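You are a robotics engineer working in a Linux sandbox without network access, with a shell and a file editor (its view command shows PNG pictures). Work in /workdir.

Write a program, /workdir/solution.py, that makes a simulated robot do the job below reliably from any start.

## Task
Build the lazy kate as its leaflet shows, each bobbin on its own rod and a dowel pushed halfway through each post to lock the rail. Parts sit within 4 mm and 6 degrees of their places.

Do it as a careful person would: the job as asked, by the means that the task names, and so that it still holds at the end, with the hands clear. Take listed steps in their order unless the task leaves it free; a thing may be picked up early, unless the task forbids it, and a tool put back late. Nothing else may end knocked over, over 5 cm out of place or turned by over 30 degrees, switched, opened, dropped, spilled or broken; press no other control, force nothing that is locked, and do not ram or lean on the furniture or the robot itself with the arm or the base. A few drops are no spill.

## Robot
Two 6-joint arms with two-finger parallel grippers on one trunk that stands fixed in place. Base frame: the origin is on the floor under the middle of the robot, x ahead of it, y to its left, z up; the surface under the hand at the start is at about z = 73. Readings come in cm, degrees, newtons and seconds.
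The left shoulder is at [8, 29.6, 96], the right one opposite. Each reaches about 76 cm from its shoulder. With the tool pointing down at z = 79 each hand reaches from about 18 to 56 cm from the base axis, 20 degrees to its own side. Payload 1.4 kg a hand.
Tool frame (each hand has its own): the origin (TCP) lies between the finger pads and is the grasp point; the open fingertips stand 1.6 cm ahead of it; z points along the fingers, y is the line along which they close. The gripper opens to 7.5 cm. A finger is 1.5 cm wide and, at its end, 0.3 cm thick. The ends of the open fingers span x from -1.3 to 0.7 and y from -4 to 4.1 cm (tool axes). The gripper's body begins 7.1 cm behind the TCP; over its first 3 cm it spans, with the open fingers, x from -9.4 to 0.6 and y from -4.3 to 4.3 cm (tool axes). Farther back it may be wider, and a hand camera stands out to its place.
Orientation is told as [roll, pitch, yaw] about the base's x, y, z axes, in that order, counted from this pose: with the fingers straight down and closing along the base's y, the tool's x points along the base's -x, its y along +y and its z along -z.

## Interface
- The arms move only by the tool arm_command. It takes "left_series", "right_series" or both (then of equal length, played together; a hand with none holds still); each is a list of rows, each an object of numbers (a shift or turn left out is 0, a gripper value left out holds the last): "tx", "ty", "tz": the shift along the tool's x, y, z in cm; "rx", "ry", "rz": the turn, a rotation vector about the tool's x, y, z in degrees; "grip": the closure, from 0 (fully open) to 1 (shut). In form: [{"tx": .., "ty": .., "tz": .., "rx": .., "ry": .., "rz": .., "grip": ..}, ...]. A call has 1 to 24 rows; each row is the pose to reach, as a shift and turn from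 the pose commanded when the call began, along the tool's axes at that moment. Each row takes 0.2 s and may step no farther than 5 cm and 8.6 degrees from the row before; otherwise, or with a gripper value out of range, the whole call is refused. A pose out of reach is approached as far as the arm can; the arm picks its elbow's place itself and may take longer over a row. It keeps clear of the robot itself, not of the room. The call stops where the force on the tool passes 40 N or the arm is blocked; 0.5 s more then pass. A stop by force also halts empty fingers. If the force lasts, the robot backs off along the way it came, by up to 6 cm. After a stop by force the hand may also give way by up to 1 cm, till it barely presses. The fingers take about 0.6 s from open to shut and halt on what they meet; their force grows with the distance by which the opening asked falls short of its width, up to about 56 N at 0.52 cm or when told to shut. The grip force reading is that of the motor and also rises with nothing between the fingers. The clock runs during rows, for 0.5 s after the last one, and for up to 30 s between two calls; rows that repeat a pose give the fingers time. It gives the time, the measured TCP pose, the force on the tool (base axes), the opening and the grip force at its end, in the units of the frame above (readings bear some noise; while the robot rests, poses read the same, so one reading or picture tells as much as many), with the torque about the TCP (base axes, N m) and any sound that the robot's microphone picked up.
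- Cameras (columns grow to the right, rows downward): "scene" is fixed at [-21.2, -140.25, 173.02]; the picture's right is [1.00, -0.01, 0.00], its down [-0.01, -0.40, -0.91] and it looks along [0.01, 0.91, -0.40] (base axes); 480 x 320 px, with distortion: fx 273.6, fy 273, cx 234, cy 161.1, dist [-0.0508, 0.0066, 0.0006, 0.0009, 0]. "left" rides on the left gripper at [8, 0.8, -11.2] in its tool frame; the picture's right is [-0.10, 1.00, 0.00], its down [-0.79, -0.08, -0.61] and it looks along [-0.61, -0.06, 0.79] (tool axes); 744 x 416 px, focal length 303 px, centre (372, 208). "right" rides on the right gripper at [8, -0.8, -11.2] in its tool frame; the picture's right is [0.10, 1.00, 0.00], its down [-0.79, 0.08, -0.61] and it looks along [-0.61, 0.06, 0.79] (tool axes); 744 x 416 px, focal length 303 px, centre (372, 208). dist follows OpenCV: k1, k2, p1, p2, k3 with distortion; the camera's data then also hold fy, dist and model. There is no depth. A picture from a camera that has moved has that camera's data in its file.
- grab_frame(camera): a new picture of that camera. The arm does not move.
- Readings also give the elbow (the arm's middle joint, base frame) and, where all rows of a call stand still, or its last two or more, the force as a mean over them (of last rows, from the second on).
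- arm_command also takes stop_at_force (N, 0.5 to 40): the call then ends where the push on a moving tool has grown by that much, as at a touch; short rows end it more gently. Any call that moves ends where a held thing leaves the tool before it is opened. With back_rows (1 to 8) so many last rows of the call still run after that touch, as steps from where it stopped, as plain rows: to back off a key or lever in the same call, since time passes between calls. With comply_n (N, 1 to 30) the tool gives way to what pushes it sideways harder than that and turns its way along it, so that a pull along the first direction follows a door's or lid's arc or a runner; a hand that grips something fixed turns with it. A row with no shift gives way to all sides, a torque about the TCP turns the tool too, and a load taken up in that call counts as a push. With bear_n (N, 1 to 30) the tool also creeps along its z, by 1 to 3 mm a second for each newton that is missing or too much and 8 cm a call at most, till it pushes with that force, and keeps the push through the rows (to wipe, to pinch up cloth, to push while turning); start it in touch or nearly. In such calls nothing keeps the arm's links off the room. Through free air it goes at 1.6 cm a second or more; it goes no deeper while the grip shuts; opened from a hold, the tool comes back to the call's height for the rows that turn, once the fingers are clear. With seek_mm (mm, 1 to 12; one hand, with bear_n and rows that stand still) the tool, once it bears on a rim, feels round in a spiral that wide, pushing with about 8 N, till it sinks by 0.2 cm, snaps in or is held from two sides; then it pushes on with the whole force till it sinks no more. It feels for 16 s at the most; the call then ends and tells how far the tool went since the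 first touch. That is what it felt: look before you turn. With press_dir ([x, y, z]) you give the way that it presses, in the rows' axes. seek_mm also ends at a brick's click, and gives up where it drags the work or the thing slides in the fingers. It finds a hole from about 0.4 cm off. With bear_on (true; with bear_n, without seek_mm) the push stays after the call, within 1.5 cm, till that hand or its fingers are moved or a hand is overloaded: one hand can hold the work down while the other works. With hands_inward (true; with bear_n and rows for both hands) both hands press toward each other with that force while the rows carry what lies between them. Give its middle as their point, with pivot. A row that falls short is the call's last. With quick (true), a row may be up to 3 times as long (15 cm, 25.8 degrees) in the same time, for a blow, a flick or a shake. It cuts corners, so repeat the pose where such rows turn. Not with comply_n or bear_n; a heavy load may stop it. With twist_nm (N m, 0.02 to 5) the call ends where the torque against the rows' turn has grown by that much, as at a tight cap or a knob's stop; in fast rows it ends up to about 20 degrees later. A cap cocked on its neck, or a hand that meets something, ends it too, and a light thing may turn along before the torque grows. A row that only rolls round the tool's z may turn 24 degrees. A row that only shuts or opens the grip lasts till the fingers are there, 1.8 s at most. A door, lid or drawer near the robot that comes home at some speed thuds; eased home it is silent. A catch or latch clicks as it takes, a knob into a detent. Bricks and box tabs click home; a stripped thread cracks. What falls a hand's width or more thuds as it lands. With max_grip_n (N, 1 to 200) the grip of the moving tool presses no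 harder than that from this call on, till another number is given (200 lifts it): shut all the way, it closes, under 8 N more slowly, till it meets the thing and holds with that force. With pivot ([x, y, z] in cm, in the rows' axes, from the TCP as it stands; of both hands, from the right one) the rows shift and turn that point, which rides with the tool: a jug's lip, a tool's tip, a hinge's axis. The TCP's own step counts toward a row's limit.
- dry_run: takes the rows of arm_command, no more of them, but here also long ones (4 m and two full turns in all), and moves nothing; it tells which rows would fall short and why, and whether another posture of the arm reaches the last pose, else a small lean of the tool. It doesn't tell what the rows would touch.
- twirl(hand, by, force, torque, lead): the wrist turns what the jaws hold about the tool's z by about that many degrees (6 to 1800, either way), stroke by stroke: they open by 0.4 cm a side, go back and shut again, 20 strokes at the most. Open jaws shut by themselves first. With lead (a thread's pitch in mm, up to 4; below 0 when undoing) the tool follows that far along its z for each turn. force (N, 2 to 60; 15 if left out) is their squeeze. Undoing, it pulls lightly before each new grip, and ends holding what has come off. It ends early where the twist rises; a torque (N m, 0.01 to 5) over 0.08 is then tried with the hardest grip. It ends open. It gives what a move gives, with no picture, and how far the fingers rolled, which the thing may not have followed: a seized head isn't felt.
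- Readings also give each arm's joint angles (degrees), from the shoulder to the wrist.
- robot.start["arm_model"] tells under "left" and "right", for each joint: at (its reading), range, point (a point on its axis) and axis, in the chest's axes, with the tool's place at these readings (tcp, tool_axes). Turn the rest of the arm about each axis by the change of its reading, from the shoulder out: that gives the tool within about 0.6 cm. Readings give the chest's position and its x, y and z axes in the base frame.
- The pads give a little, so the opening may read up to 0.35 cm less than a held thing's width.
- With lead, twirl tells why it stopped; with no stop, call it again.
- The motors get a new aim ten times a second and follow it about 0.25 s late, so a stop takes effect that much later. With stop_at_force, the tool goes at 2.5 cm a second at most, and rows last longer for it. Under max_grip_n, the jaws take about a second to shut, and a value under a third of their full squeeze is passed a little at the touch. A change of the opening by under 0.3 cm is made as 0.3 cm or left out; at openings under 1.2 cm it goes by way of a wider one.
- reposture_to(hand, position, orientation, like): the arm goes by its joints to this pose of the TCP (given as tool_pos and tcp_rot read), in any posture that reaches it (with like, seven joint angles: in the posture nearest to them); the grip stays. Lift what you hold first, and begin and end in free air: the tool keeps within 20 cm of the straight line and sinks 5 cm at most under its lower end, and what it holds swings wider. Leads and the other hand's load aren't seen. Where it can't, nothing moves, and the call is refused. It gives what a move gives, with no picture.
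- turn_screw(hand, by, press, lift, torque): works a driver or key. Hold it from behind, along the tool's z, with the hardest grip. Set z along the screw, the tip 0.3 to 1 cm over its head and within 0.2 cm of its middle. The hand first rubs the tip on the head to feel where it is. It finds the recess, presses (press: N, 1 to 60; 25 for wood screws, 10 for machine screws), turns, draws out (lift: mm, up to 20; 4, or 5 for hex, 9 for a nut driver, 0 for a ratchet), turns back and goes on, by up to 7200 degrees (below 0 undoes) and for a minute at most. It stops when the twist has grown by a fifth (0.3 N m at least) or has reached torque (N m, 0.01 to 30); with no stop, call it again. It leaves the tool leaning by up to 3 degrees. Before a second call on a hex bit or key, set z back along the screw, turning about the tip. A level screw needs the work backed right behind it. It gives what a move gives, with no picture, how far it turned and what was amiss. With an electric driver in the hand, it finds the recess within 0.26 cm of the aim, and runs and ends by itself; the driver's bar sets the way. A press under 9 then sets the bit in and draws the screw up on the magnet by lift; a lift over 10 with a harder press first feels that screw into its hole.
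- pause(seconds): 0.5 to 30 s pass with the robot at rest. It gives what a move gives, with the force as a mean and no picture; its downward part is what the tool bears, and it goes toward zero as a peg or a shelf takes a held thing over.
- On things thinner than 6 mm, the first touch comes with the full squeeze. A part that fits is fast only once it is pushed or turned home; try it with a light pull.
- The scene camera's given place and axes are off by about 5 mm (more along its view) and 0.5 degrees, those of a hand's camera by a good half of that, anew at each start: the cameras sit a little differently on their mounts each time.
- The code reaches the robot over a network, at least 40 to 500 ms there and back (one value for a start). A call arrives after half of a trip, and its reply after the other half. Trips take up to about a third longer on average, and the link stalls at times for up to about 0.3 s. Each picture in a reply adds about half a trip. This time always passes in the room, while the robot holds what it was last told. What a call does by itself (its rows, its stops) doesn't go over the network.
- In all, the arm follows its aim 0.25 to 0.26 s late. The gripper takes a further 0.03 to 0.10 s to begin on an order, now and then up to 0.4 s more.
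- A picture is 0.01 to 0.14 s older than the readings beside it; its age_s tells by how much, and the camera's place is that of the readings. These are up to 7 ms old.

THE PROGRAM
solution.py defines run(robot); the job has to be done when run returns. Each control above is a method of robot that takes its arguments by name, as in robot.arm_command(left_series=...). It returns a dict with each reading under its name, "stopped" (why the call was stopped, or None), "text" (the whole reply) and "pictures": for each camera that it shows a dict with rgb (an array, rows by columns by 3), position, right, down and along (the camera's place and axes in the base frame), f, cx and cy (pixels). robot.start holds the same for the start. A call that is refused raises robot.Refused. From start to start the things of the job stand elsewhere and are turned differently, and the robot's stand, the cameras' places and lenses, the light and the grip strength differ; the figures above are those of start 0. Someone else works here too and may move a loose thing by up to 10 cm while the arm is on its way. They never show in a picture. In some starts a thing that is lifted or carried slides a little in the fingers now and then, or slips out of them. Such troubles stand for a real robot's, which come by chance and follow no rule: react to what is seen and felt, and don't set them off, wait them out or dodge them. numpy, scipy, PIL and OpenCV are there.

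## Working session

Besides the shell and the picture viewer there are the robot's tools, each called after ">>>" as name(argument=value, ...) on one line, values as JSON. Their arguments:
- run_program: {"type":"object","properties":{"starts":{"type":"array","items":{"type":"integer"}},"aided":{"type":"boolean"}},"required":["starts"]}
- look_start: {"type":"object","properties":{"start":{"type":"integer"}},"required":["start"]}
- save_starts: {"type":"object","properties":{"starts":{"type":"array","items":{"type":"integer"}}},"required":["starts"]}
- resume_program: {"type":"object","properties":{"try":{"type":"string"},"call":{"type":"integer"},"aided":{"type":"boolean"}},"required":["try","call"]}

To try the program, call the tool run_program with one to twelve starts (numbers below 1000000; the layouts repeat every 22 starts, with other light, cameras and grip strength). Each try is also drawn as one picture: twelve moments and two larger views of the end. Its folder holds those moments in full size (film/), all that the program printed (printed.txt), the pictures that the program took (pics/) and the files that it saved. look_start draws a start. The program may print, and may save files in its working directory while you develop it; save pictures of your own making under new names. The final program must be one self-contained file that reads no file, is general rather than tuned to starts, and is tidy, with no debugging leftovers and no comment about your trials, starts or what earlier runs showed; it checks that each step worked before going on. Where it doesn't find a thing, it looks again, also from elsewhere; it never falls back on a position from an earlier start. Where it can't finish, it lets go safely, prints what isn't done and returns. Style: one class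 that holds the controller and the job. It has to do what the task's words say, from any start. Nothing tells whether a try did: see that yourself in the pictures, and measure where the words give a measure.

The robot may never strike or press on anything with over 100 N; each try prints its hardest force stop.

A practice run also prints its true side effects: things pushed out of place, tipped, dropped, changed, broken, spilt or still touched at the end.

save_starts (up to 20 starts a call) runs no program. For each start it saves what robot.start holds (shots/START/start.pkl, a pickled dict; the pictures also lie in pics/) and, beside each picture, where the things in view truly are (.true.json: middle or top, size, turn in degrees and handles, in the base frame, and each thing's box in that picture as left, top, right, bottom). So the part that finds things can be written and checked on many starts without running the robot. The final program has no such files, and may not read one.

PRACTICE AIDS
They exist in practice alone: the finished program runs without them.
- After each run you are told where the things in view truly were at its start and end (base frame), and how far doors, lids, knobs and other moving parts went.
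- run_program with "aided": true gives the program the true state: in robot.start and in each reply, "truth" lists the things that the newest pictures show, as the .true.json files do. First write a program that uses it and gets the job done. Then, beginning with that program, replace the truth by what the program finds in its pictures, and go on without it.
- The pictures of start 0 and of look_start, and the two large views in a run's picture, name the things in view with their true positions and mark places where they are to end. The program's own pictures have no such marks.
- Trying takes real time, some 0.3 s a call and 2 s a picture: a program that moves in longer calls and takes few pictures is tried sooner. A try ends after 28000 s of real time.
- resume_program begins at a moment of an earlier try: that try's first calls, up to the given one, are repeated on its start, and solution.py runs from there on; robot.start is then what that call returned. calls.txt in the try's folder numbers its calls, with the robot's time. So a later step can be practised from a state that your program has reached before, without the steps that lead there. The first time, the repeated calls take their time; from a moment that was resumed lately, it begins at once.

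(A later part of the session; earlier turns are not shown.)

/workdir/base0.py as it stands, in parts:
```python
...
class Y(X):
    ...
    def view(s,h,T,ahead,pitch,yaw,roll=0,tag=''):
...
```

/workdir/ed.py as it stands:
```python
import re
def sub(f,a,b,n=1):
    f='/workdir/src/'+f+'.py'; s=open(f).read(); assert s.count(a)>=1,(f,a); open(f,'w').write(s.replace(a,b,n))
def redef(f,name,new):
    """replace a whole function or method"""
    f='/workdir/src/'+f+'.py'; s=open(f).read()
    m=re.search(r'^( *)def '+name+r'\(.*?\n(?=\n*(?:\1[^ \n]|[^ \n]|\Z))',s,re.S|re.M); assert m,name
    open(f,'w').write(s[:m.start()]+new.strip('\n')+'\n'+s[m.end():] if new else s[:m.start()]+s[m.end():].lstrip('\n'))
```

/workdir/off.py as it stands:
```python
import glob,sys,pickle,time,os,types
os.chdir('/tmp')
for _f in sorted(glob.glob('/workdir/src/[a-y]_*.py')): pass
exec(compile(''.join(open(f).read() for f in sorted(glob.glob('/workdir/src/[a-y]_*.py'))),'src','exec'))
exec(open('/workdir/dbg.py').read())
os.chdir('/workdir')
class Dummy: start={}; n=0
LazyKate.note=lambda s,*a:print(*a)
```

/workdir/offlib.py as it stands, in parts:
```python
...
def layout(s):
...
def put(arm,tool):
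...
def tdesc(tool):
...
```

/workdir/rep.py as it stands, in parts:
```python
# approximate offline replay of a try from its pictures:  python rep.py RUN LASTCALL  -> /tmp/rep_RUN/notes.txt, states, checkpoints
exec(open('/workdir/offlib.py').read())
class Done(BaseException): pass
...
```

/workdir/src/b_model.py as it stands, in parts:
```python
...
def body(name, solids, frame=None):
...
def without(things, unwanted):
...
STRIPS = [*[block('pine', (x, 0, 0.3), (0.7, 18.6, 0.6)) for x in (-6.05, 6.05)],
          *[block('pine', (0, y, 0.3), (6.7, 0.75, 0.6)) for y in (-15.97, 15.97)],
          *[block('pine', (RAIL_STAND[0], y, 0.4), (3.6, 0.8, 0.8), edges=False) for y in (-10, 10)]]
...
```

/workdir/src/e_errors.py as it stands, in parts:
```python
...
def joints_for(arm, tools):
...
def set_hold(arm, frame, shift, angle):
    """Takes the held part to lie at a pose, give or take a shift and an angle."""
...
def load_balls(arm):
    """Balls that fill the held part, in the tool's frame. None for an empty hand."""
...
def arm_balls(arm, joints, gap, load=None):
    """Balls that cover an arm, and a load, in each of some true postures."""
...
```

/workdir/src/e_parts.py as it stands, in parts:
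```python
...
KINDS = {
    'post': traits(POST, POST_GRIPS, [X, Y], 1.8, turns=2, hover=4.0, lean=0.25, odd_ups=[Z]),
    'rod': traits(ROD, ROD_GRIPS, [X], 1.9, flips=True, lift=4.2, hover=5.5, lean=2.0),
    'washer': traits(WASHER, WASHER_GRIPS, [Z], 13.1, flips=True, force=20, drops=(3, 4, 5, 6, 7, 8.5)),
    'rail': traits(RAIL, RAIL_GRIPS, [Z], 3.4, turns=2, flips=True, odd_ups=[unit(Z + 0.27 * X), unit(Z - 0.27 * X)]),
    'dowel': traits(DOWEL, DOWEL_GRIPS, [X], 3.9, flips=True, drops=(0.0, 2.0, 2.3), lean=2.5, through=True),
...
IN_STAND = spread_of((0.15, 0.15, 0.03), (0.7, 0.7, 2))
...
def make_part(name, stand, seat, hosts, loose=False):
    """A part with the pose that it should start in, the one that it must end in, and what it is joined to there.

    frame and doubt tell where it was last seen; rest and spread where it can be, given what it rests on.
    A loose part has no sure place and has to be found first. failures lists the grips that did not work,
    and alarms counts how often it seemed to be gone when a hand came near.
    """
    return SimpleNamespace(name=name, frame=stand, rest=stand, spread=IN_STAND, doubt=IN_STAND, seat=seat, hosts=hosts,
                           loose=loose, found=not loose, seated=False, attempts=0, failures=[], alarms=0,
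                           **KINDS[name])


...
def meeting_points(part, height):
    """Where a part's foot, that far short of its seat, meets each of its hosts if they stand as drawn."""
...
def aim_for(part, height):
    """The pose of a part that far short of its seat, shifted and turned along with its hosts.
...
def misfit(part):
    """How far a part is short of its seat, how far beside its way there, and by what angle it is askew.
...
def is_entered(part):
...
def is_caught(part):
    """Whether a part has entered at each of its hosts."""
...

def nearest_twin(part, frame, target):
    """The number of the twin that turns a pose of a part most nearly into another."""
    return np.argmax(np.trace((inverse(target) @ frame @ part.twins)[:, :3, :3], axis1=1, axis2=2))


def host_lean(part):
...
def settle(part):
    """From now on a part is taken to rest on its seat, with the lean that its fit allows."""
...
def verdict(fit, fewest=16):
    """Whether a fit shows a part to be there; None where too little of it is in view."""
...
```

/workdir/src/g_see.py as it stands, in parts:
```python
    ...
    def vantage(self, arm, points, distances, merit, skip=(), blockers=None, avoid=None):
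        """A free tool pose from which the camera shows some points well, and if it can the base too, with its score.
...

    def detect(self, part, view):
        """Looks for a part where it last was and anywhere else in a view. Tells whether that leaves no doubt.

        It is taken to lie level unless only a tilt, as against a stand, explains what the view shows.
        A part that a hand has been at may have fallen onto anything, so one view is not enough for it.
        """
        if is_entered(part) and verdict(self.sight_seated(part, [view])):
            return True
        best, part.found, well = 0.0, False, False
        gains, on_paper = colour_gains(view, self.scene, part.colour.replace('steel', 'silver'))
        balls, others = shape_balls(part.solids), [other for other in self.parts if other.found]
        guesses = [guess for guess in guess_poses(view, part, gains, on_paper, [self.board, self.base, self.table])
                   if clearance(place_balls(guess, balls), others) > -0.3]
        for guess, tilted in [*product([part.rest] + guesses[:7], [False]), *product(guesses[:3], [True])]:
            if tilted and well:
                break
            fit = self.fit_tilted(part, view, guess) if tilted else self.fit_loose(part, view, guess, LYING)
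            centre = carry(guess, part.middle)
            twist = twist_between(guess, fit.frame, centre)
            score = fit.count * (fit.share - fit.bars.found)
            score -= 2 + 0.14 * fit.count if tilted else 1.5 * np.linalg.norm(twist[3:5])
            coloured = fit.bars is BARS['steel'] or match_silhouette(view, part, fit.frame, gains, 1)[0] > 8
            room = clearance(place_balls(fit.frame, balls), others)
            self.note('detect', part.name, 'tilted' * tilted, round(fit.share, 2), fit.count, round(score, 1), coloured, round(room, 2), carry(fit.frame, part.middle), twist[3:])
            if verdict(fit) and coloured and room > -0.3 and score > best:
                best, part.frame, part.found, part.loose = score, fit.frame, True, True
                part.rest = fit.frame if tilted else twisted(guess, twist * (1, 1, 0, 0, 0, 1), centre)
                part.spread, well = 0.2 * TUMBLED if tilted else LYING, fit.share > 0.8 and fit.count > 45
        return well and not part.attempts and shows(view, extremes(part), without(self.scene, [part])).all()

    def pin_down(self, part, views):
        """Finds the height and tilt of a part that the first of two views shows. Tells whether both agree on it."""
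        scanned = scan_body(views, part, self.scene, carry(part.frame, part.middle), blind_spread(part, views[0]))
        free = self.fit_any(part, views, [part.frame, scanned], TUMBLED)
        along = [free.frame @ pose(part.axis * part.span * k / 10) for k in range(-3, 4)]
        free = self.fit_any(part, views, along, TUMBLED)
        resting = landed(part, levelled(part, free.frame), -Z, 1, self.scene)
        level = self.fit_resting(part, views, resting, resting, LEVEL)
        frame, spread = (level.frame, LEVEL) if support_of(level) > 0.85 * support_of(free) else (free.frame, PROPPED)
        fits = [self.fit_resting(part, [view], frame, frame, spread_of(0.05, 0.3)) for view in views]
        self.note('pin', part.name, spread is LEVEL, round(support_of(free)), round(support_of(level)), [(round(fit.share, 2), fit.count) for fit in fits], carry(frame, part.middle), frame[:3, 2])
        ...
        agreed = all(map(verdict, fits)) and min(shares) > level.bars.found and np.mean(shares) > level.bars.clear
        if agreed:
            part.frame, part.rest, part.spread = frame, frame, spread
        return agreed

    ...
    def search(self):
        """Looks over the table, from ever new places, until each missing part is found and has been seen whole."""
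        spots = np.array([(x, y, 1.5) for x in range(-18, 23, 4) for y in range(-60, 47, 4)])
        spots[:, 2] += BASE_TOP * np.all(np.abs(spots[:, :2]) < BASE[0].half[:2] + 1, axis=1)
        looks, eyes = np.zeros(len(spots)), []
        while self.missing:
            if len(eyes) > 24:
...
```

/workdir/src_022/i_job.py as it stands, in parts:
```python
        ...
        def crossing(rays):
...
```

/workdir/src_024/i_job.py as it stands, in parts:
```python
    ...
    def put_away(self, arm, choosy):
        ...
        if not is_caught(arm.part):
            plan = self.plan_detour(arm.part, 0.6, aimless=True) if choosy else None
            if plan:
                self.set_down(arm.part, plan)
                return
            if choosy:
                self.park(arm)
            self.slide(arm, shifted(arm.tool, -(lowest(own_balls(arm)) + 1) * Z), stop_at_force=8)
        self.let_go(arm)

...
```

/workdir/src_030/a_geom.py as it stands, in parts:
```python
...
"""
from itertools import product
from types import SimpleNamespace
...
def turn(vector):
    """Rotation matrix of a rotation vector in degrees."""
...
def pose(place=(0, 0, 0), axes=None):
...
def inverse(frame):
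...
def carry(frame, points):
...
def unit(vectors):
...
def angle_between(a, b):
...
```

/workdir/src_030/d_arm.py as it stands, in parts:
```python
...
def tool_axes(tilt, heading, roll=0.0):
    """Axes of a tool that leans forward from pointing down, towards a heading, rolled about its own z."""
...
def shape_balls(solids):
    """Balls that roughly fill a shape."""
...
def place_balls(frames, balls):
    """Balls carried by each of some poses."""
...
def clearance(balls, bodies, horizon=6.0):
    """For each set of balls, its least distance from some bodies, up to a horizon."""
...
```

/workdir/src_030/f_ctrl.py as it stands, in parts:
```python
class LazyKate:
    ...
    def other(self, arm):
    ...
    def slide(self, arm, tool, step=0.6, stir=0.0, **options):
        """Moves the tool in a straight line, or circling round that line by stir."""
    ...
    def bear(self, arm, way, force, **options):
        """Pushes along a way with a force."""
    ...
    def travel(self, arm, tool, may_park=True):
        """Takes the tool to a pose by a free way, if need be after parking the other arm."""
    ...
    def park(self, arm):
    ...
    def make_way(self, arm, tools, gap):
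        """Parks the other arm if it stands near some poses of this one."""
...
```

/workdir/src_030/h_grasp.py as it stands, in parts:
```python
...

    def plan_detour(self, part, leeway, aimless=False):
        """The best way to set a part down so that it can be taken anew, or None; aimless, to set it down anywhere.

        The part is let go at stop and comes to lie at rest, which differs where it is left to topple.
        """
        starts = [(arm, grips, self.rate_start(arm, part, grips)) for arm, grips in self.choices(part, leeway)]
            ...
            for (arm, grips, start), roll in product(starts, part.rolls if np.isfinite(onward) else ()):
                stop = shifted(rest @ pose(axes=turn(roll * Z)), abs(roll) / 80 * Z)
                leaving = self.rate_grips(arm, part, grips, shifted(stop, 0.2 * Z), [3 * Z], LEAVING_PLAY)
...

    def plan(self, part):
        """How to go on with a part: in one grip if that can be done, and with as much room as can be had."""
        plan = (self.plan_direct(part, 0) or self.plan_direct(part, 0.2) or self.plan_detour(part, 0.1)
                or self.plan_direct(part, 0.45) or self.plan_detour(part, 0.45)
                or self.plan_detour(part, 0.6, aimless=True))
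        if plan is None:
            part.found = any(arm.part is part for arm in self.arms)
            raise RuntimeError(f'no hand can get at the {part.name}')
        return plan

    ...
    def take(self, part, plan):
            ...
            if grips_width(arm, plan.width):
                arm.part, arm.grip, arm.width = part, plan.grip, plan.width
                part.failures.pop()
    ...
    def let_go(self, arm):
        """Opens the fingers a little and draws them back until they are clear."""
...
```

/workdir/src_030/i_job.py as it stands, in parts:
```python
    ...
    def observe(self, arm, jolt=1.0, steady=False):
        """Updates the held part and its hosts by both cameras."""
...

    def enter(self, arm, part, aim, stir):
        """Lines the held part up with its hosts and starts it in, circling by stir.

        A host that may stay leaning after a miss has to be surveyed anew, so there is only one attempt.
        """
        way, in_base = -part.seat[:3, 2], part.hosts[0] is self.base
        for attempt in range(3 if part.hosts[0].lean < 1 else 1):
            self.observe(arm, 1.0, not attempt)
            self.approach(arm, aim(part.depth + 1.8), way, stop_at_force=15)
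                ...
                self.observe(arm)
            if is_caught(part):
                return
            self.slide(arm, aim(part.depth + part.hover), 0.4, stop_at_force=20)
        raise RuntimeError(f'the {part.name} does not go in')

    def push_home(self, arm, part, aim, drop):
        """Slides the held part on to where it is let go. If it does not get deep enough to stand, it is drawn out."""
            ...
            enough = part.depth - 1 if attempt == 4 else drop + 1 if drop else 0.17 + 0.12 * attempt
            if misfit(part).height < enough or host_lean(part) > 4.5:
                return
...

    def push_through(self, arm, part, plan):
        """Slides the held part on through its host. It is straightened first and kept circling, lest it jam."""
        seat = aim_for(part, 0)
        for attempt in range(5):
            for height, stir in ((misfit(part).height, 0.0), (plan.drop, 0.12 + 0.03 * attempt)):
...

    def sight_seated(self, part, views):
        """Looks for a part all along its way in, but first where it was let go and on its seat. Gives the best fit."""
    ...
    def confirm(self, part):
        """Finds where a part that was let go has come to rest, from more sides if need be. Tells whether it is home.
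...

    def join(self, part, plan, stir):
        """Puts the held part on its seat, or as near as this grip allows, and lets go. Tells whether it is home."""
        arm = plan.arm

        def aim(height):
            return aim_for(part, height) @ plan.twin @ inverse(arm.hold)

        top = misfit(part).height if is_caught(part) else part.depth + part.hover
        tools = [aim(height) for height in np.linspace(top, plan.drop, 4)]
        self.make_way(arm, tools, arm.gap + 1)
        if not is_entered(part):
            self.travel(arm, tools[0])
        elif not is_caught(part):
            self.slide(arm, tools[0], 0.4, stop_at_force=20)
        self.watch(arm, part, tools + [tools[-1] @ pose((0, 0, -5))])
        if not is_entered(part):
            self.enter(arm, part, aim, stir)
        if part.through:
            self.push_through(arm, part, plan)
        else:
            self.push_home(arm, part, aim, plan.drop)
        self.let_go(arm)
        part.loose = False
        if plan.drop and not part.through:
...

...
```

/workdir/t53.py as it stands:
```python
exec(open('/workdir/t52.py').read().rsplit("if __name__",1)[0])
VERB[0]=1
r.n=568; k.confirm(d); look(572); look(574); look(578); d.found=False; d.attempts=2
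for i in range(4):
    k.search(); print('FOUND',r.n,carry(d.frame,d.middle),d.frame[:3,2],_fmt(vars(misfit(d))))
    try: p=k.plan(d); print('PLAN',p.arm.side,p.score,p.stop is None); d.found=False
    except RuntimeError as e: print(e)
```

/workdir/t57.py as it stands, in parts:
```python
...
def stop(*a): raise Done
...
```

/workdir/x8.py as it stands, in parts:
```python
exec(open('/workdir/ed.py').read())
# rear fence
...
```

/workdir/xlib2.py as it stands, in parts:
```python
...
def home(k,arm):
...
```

```bash
cd /workdir && cat > x9.py <<'EOF'
exec(open('/workdir/ed.py').read())
sub('a_geom',"from itertools import product","from functools import partial\nfrom itertools import product")
# ---- parts
sub('e_parts','''    A loose part has no sure place and has to be found first. failures lists the grips that did not work,
    and alarms counts how often it seemed to be gone when a hand came near.
    """
    return SimpleNamespace(name=name, frame=stand, rest=stand, spread=IN_STAND, doubt=IN_STAND, seat=seat, hosts=hosts,
                           loose=loose, found=not loose, seated=False, attempts=0, failures=[], alarms=0,
                           **KINDS[name])''','''    A loose part has no sure place and has to be found first; entry is where on its way in it went missing, if it did.
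    failures lists the grips that did not work, shun the lines of sight under which it did not go in, and ghosts
    the places where no hand could get at it. alarms counts how often it seemed to be gone when a hand came near.
    """
    return SimpleNamespace(name=name, frame=stand, rest=stand, spread=IN_STAND, doubt=IN_STAND, seat=seat, hosts=hosts,
                           loose=loose, found=not loose, seated=False, entry=None, attempts=0, failures=[], shun=[],
                           ghosts=[], alarms=0, **KINDS[name])''')
redef('e_parts','novelty','''
def unlike(shun):
    """A merit of lines of sight: along none of some others."""
    return lambda rays: -sum(3 * np.exp(-(np.linalg.norm(rays - ray, axis=1) / 0.3) ** 2) for ray in shun)


def novelty(shun):
    """A merit of lines of sight: steep, and along none of some others."""
    return lambda rays: unlike(shun)(rays) - 2 * rays[:, 2]
''')
sub('e_parts','''def nearest_twin(''','''def aim_tool(part, plan, height):
    """The pose of the tool that holds a part that far short of its seat."""
    return aim_for(part, height) @ plan.twin @ inverse(plan.arm.hold)


def passage(part, plan):
    """The poses that the tool goes through on the rest of a part's way in."""
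    top = misfit(part).height if is_caught(part) else part.depth + part.hover
    return [aim_tool(part, plan, height) for height in np.linspace(top, plan.drop, 4)]


def nearest_twin(''')
# ---- seeing
sub('g_see','''    def detect(self, part, view):''','''    def has_room(self, part, frame):
        """Whether a part could lie at a pose, where no other part is, nor one of the strips that look like parts."""
        others = [other for other in without(self.parts, [part]) if other.found] + [body('strips', STRIPS)]
        return clearance(place_balls(frame, shape_balls(part.solids)), others) > -0.3

    def is_on_way_in(self, part, view):
        """Looks for a part in its host, if it went missing there."""
        if part.entry is None:
            return False
        before, part.frame = (part.frame, part.rest, part.spread), part.entry
        if not verdict(self.sight_seated(part, [view])):
            part.frame, part.rest, part.spread = before
        return part.found

    def detect(self, part, view):''')
sub('g_see',"if is_entered(part) and verdict(self.sight_seated(part, [view])):","if self.is_on_way_in(part, view):")
sub('g_see','''        balls, others = shape_balls(part.solids), [other for other in self.parts if other.found]
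''','')
sub('g_see',"if clearance(place_balls(guess, balls), others) > -0.3]","if self.has_room(part, guess)]")
sub('g_see','''            room = clearance(place_balls(fit.frame, balls), others)
''','')
sub('g_see',"coloured, round(room, 2), carry","coloured, self.has_room(part, fit.frame), carry")
sub('g_see',"if verdict(fit) and coloured and room > -0.3 and score > best:","if verdict(fit) and coloured and score > best and self.has_room(part, fit.frame):")
sub('g_see','''            coloured = fit.bars''','''            score -= 5 * sum(np.linalg.norm(centre - ghost) < 2 for ghost in part.ghosts)
            coloured = fit.bars''')
sub('g_see','''        if agreed:
            part.frame, part.rest, part.spread = frame, frame, spread
        return agreed''','''        if not agreed or not self.has_room(part, frame):
            return False
        part.frame, part.rest, part.spread = frame, frame, spread
        return True''')
sub('g_see','''        """Looks over the table, from ever new places, until each missing part is found and has been seen whole."""
''','''        """Looks over the table, from ever new places, until each missing part is found and has been seen whole."""
        for part in filter(is_entered, self.missing):
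            part.entry = part.frame
            self.confirm(part)
''')
# ---- gripping
sub('h_grasp','''    def plan_detour(self, part, leeway, aimless=False):
        """The best way to set a part down so that it can be taken anew, or None; aimless, to set it down anywhere.

        The part is let go at stop and comes to lie at rest, which differs where it is left to topple.
''','''    def plan_detour(self, part, leeway, fall=0.0, aimless=False):
        """The best way to set a part down so that it can be taken anew, or None; aimless, to set it down anywhere.

        The part is let go at stop and comes to lie at rest, which differs where it is left to topple,
        or to fall a little because the fingertips reach beyond it.
''')
sub('h_grasp',"abs(roll) / 80 * Z)","(fall + abs(roll) / 80) * Z)")
sub('h_grasp','''    def plan(self, part):''','''    def plan_release(self, part):
        """The gentlest way to set a part down on any free spot, or None."""
        tries = ((0.3, 0.0), (0.3, 0.7), (0.3, 1.5), (0.6, 1.5), (0.6, 3.0))
        return next(filter(None, (self.plan_detour(part, leeway, fall, True) for leeway, fall in tries)), None)

    def plan(self, part):''')
sub('h_grasp','''self.plan_detour(part, 0.45)
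                or self.plan_detour(part, 0.6, aimless=True))
        if plan is None:
            part.found = any(arm.part is part for arm in self.arms)
''','''self.plan_detour(part, 0.45)
                or self.plan_detour(part, 0.3, 1.2) or self.plan_release(part))
        if plan is None:
            part.found = any(arm.part is part for arm in self.arms)
            part.ghosts.append(carry(part.frame, part.middle))
''')
sub('h_grasp','''            plan = self.plan_detour(arm.part, 0.6, aimless=True) if choosy else None
''','''            plan = self.plan_release(arm.part) if choosy else None
''')
sub('h_grasp','''            if choosy:
                self.park(arm)
''','')
sub('h_grasp',"arm.part, arm.grip, arm.width = part, plan.grip, plan.width","arm.part, arm.grip, arm.width, part.entry = part, plan.grip, plan.width, None")
# ---- joining
redef('i_job','watch','''
    def watch(self, part, plan):
        """Puts the other hand's camera where it sees the joint from the side while the part goes in."""
        arm, tools = plan.arm, passage(part, plan)
        joints = joints_for(arm, np.array(tools + [tools[-1] @ pose((0, 0, -5))]))
        way, mouths = part.seat[:3, 2], meeting_points(part, part.depth)
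        rises = (0.1, 1, 3) if part.hosts[0] is self.base or part.through else (0.3, 2, -2, -4, -6)
        points = [mouth + way * rise for mouth in mouths for rise in rises]
        square = crossing(way, mouths.mean(0) - (tools[0] @ arm.camera)[:3, 3])
        blockers, avoid = (arm_balls(arm, joints, arm.gap + 1, load).reshape(-1, 4) for load in (None, load_balls(arm)))
        place = self.vantage(self.other(arm), points, (22, 26, 31, 36),
                             lambda rays: square(rays) + unlike(part.shun[-2:])(rays),
                             [part] + without(part.hosts, [self.base]), blockers, avoid)
        if place:
            self.travel(place.arm, place.tool)
''')
sub('i_job','''    def enter(self, arm, part, aim, stir):
        """Lines the held part up with its hosts and starts it in, circling by stir.
''','''    def enter(self, part, plan, stir):
        """Lines the held part up with its hosts and starts it in, circling by stir. Each attempt is watched anew.
''')
sub('i_job','''        way, in_base = -part.seat[:3, 2], part.hosts[0] is self.base
        for attempt in range(3 if part.hosts[0].lean < 1 else 1):
''','''        arm, aim = plan.arm, partial(aim_tool, part, plan)
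        way, in_base = -part.seat[:3, 2], part.hosts[0] is self.base
        for attempt in range(3 if part.hosts[0].lean < 1 else 1):
            self.watch(part, plan)
''')
sub('i_job','''            if is_caught(part):
                return
            self.slide(''','''            if is_caught(part):
                part.shun.clear()
                return
            part.shun.append(unit(part.frame[:3, 3] - self.other(arm).view.frame[:3, 3]))
            self.slide(''')
redef('i_job','push_home','''
    def push_home(self, part, plan):
        """Slides the held part on to where it is let go. If it does not get deep enough to stand, it is drawn out.

        Where it sticks askew, more force would only wedge it, so it is straightened first.
        """
        arm, aim, drop = plan.arm, partial(aim_tool, part, plan), plan.drop
        way, step = -part.seat[:3, 2], 0.6 if part.depth > 5 else 0.3
        for attempt in range(5):
            if attempt and misfit(part).angle > 3:
                self.slide(arm, aim(misfit(part).height + 0.1), 0.2, stop_at_force=20)
                self.observe(arm)
            if attempt % 2 and not drop and misfit(part).angle < 3:
                self.bear(arm, way, 7 + 5 * attempt)
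            else:
                self.slide(arm, aim(drop or -0.15), step, 0.2 * (attempt > 1), stop_at_force=12)
            self.observe(arm)
            if not is_entered(part, 2.0) or not is_caught(part) and misfit(part).angle < 3:
                break
            enough = part.depth - 1 if attempt == 4 else drop + 1 if drop else 0.17 + 0.12 * attempt
            if is_caught(part) and (misfit(part).height < enough or host_lean(part) > 4.5):
                return
        self.slide(arm, aim(part.depth + part.hover), 0.4, stop_at_force=20)
        raise RuntimeError(f'the {part.name} hangs on its way in')
''')
sub('i_job',"def push_through(self, arm, part, plan):","def push_through(self, part, plan):")
sub('i_job',"        seat = aim_for(part, 0)\n        for attempt","        arm, seat = plan.arm, aim_for(part, 0)\n        for attempt")
redef('i_job','join','''
    def join(self, part, plan, stir):
        """Puts the held part on its seat, or as near as this grip allows, and lets go. Tells whether it is home."""
        arm, tools = plan.arm, passage(part, plan)
        self.make_way(arm, tools, arm.gap + 1)
        if not is_entered(part):
            self.travel(arm, tools[0])
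        elif not is_caught(part):
            self.slide(arm, tools[0], 0.4, stop_at_force=20)
        if is_entered(part):
            self.watch(part, plan)
        else:
            self.enter(part, plan, stir)
        if part.through:
            self.push_through(part, plan)
        else:
            self.push_home(part, plan)
        self.let_go(arm)
        part.loose = False
        if plan.drop and not part.through:
            part.frame = aim_for(part, 0) @ plan.twin
        return self.confirm(part)
''')
EOF
python x9.py && grep -n -A32 "def push_home" src/i_job.py | tail -22
```

```text
107-            if attempt % 2 and not drop and misfit(part).angle < 3:
108-                self.bear(arm, way, 7 + 5 * attempt)
109-            else:
110-                self.slide(arm, aim(drop or -0.15), step, 0.2 * (attempt > 1), stop_at_force=12)
111-            self.observe(arm)
112-            if not is_entered(part, 2.0) or not is_caught(part) and misfit(part).angle < 3:
113-                break
114-            enough = part.depth - 1 if attempt == 4 else drop + 1 if drop else 0.17 + 0.12 * attempt
115-            if is_caught(part) and (misfit(part).height < enough or host_lean(part) > 4.5):
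116-                return
117-        self.slide(arm, aim(part.depth + part.hover), 0.4, stop_at_force=20)
118-        raise RuntimeError(f'the {part.name} hangs on its way in')
119-
120-    def push_through(self, part, plan):
121-        """Slides the held part on through its host. It is straightened first and kept circling, lest it jam."""
122-        arm, seat = plan.arm, aim_for(part, 0)
123-        for attempt in range(5):
124-            for height, stir in ((misfit(part).height, 0.0), (plan.drop, 0.12 + 0.03 * attempt)):
125-                self.slide(arm, seat @ pose(height * Z) @ plan.twin @ inverse(arm.hold), 0.3, stir, stop_at_force=12)
126-                self.observe(arm)
127-                if host_lean(part) < 1.5:
128-                    seat = aim_for(part, 0)
```

```bash
cd /workdir && cat > x10.py <<'EOF'
exec(open('/workdir/ed.py').read())
sub('i_job','''            if not is_entered(part, 2.0) or not is_caught(part) and misfit(part).angle < 3:
''','''            if not is_caught(part):
''')
sub('i_job',"if is_caught(part) and (misfit(part).height < enough or host_lean(part) > 4.5):","if misfit(part).height < enough or host_lean(part) > 4.5:")
sub('h_grasp',"tries = ((0.3, 0.0), (0.3, 0.7), (0.3, 1.5), (0.6, 1.5), (0.6, 3.0))","tries = product((0.3, 0.6), (0.0, 1.0, 2.5))")
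EOF
python x10.py; cat > t58.py <<'EOF'
exec(open('/workdir/offlib.py').read())
for s,i,z,tilt,swing in ((104,0,10.5,60,14),(104,0,10.5,60,0),(104,0,10.5,30,0),(100,4,7,50,30),(100,4,7,50,0),(100,4,8.5,30,-10),(100,15,3.5,40,0),(100,14,3.7,30,0),(100,8,8.75,55,0),(100,12,3.6,-55,0)):
    k=layout(s); p=k.parts[i]
    for q in k.parts[:i]: q.frame=q.rest=q.seat; q.found=True; q.loose=False; settle(q)
    a=k.left; grip=pose((0,0,z),tool_axes(tilt,0)); put(a,aim_for(p,p.depth+p.hover)@grip if i!=12 else pose((-8,10,20),tool_axes(30,0)))
    a.part,a.grip,a.width=p,grip,p.grips.widths[0]; a.gap=a.width-.1; set_hold(a,a.tool@pose(axes=turn((0,-swing,0)))@inverse(grip),.1,2)
    t=time.process_time(); pl=k.plan_release(p); t=time.process_time()-t
    print(s,p.name,tilt,swing,'tool to part %.0f'%angle_between(a.hold[:3,2],-Z),'cpu %.1f'%t,pl and ('fall %.1f'%(pl.stop-pl.rest)[2,3],carry(pl.rest,p.middle),pl.rest[:3,2],tdesc(pl.stop@inverse(a.hold))))
EOF
python t58.py; python t53.py 2>&1 | grep -E "FOUND|PLAN|no hand|CONFIRM" | cut -c1-150
```

```text
104 post 60 14 tool to part 46 cpu 0.5 None
104 post 60 0 tool to part 60 cpu 0.5 None
104 post 30 0 tool to part 30 cpu 0.5 None
100 rod 50 30 tool to part 20 cpu 0.8 None
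100 rod 50 0 tool to part 50 cpu 0.3 ('fall 1.0', array([-15.  ,  36.  ,   0.39]), array([-0.,  1., -0.]), 'tilt 42 head -73')
100 rod 30 -10 tool to part 40 cpu 0.8 ('fall 2.5', array([16.  , 36.  ,  0.39]), array([-0.5 ,  0.87, -0.  ]), 'tilt 63 head -29')
100 guide 40 0 tool to part 40 cpu 1.6 ('fall 2.9', array([-15.  ,  36.  ,   0.69]), array([0., 1., 0.]), 'tilt 57 head -65')
100 peg 30 0 tool to part 30 cpu 0.2 ('fall 0.0', array([-15.  , -18.  ,   2.35]), array([0., 0., 1.]), 'tilt 30 head -60')
100 yellow bobbin 55 0 tool to part 55 cpu 0.3 ('fall 0.0', array([  0., -24.,   5.]), array([0., 0., 1.]), 'tilt 55 head -45')
100 dowel -55 0 tool to part 55 cpu 1.0 ('fall 1.0', array([  0.  , -30.  ,   0.35]), array([-0.87,  0.5 , -0.  ]), 'tilt 38 head -50')
[570] CONFIRM dowel True height=2.14 aside=0.32 angle=2.30 rise=0.00  axial 0.03
    k.search(); print('FOUND',r.n,carry(d.frame,d.middle),d.frame[:3,2],_fmt(vars(misfit(d))))
```

```bash
cd /workdir && ls && wc -l src/* && cat t58.py && cat t53.py
```

```text
ba.py
base0.py
cams.pkl
cases.pkl
crop.py
dbg.py
dev.py
ed.py
fin.py
final_029.py
final_030.py
inj.py
inj_stop.py
kin0.py
lg
lib0.py
mk.py
mkcases.py
mont.py
off.py
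offlib.py
ov.py
p1.py
pics
rep.py
res.py
rough.py
runs
sheet.py
shots
show.py
show2.py
solution.py
src
src_022
src_023
src_024
src_025
src_026
src_027
src_028
src_029
src_029pre
src_030
start0
t1.py
t10.py
t11.py
t12.py
t13.py
t14.py
t15.py
t16.py
t17.py
t18.py
t19.py
t2.py
t20.py
t21.py
t22.py
t23.py
t24.py
t25.py
t26.py
t27.py
t28.py
t29.py
t3.py
t30.py
t31.py
t32.py
t33.py
t34.py
t35.py
t36.py
t37.py
t38.py
t39.py
t4.py
t40.py
t41.py
t42.py
t43.py
t44.py
t45.py
t46.py
t47.py
t48.py
t49.py
t5.py
t50.py
t51.py
t52.py
t53.py
t54.py
t55.py
t56.py
t57.py
t58.py
t6.py
t7.py
t8.py
t9.py
tab.py
v
x1.py
x10.py
x2.py
x3.py
x4.py
x5.py
x6.py
x7.py
x8.py
x9.py
xlib.py
xlib2.py
    73 src/a_geom.py
    96 src/b_model.py
   344 src/c_vision.py
   288 src/d_arm.py
   144 src/e_errors.py
   424 src/e_parts.py
   198 src/f_ctrl.py
   324 src/g_see.py
   232 src/h_grasp.py
   270 src/i_job.py
  2393 total
exec(open('/workdir/offlib.py').read())
for s,i,z,tilt,swing in ((104,0,10.5,60,14),(104,0,10.5,60,0),(104,0,10.5,30,0),(100,4,7,50,30),(100,4,7,50,0),(100,4,8.5,30,-10),(100,15,3.5,40,0),(100,14,3.7,30,0),(100,8,8.75,55,0),(100,12,3.6,-55,0)):
    k=layout(s); p=k.parts[i]
    for q in k.parts[:i]: q.frame=q.rest=q.seat; q.found=True; q.loose=False; settle(q)
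    a=k.left; grip=pose((0,0,z),tool_axes(tilt,0)); put(a,aim_for(p,p.depth+p.hover)@grip if i!=12 else pose((-8,10,20),tool_axes(30,0)))
    a.part,a.grip,a.width=p,grip,p.grips.widths[0]; a.gap=a.width-.1; set_hold(a,a.tool@pose(axes=turn((0,-swing,0)))@inverse(grip),.1,2)
    t=time.process_time(); pl=k.plan_release(p); t=time.process_time()-t
    print(s,p.name,tilt,swing,'tool to part %.0f'%angle_between(a.hold[:3,2],-Z),'cpu %.1f'%t,pl and ('fall %.1f'%(pl.stop-pl.rest)[2,3],carry(pl.rest,p.middle),pl.rest[:3,2],tdesc(pl.stop@inverse(a.hold))))
exec(open('/workdir/t52.py').read().rsplit("if __name__",1)[0])
VERB[0]=1
r.n=568; k.confirm(d); look(572); look(574); look(578); d.found=False; d.attempts=2
for i in range(4):
    k.search(); print('FOUND',r.n,carry(d.frame,d.middle),d.frame[:3,2],_fmt(vars(misfit(d))))
    try: p=k.plan(d); print('PLAN',p.arm.side,p.score,p.stop is None); d.found=False
    except RuntimeError as e: print(e)
```

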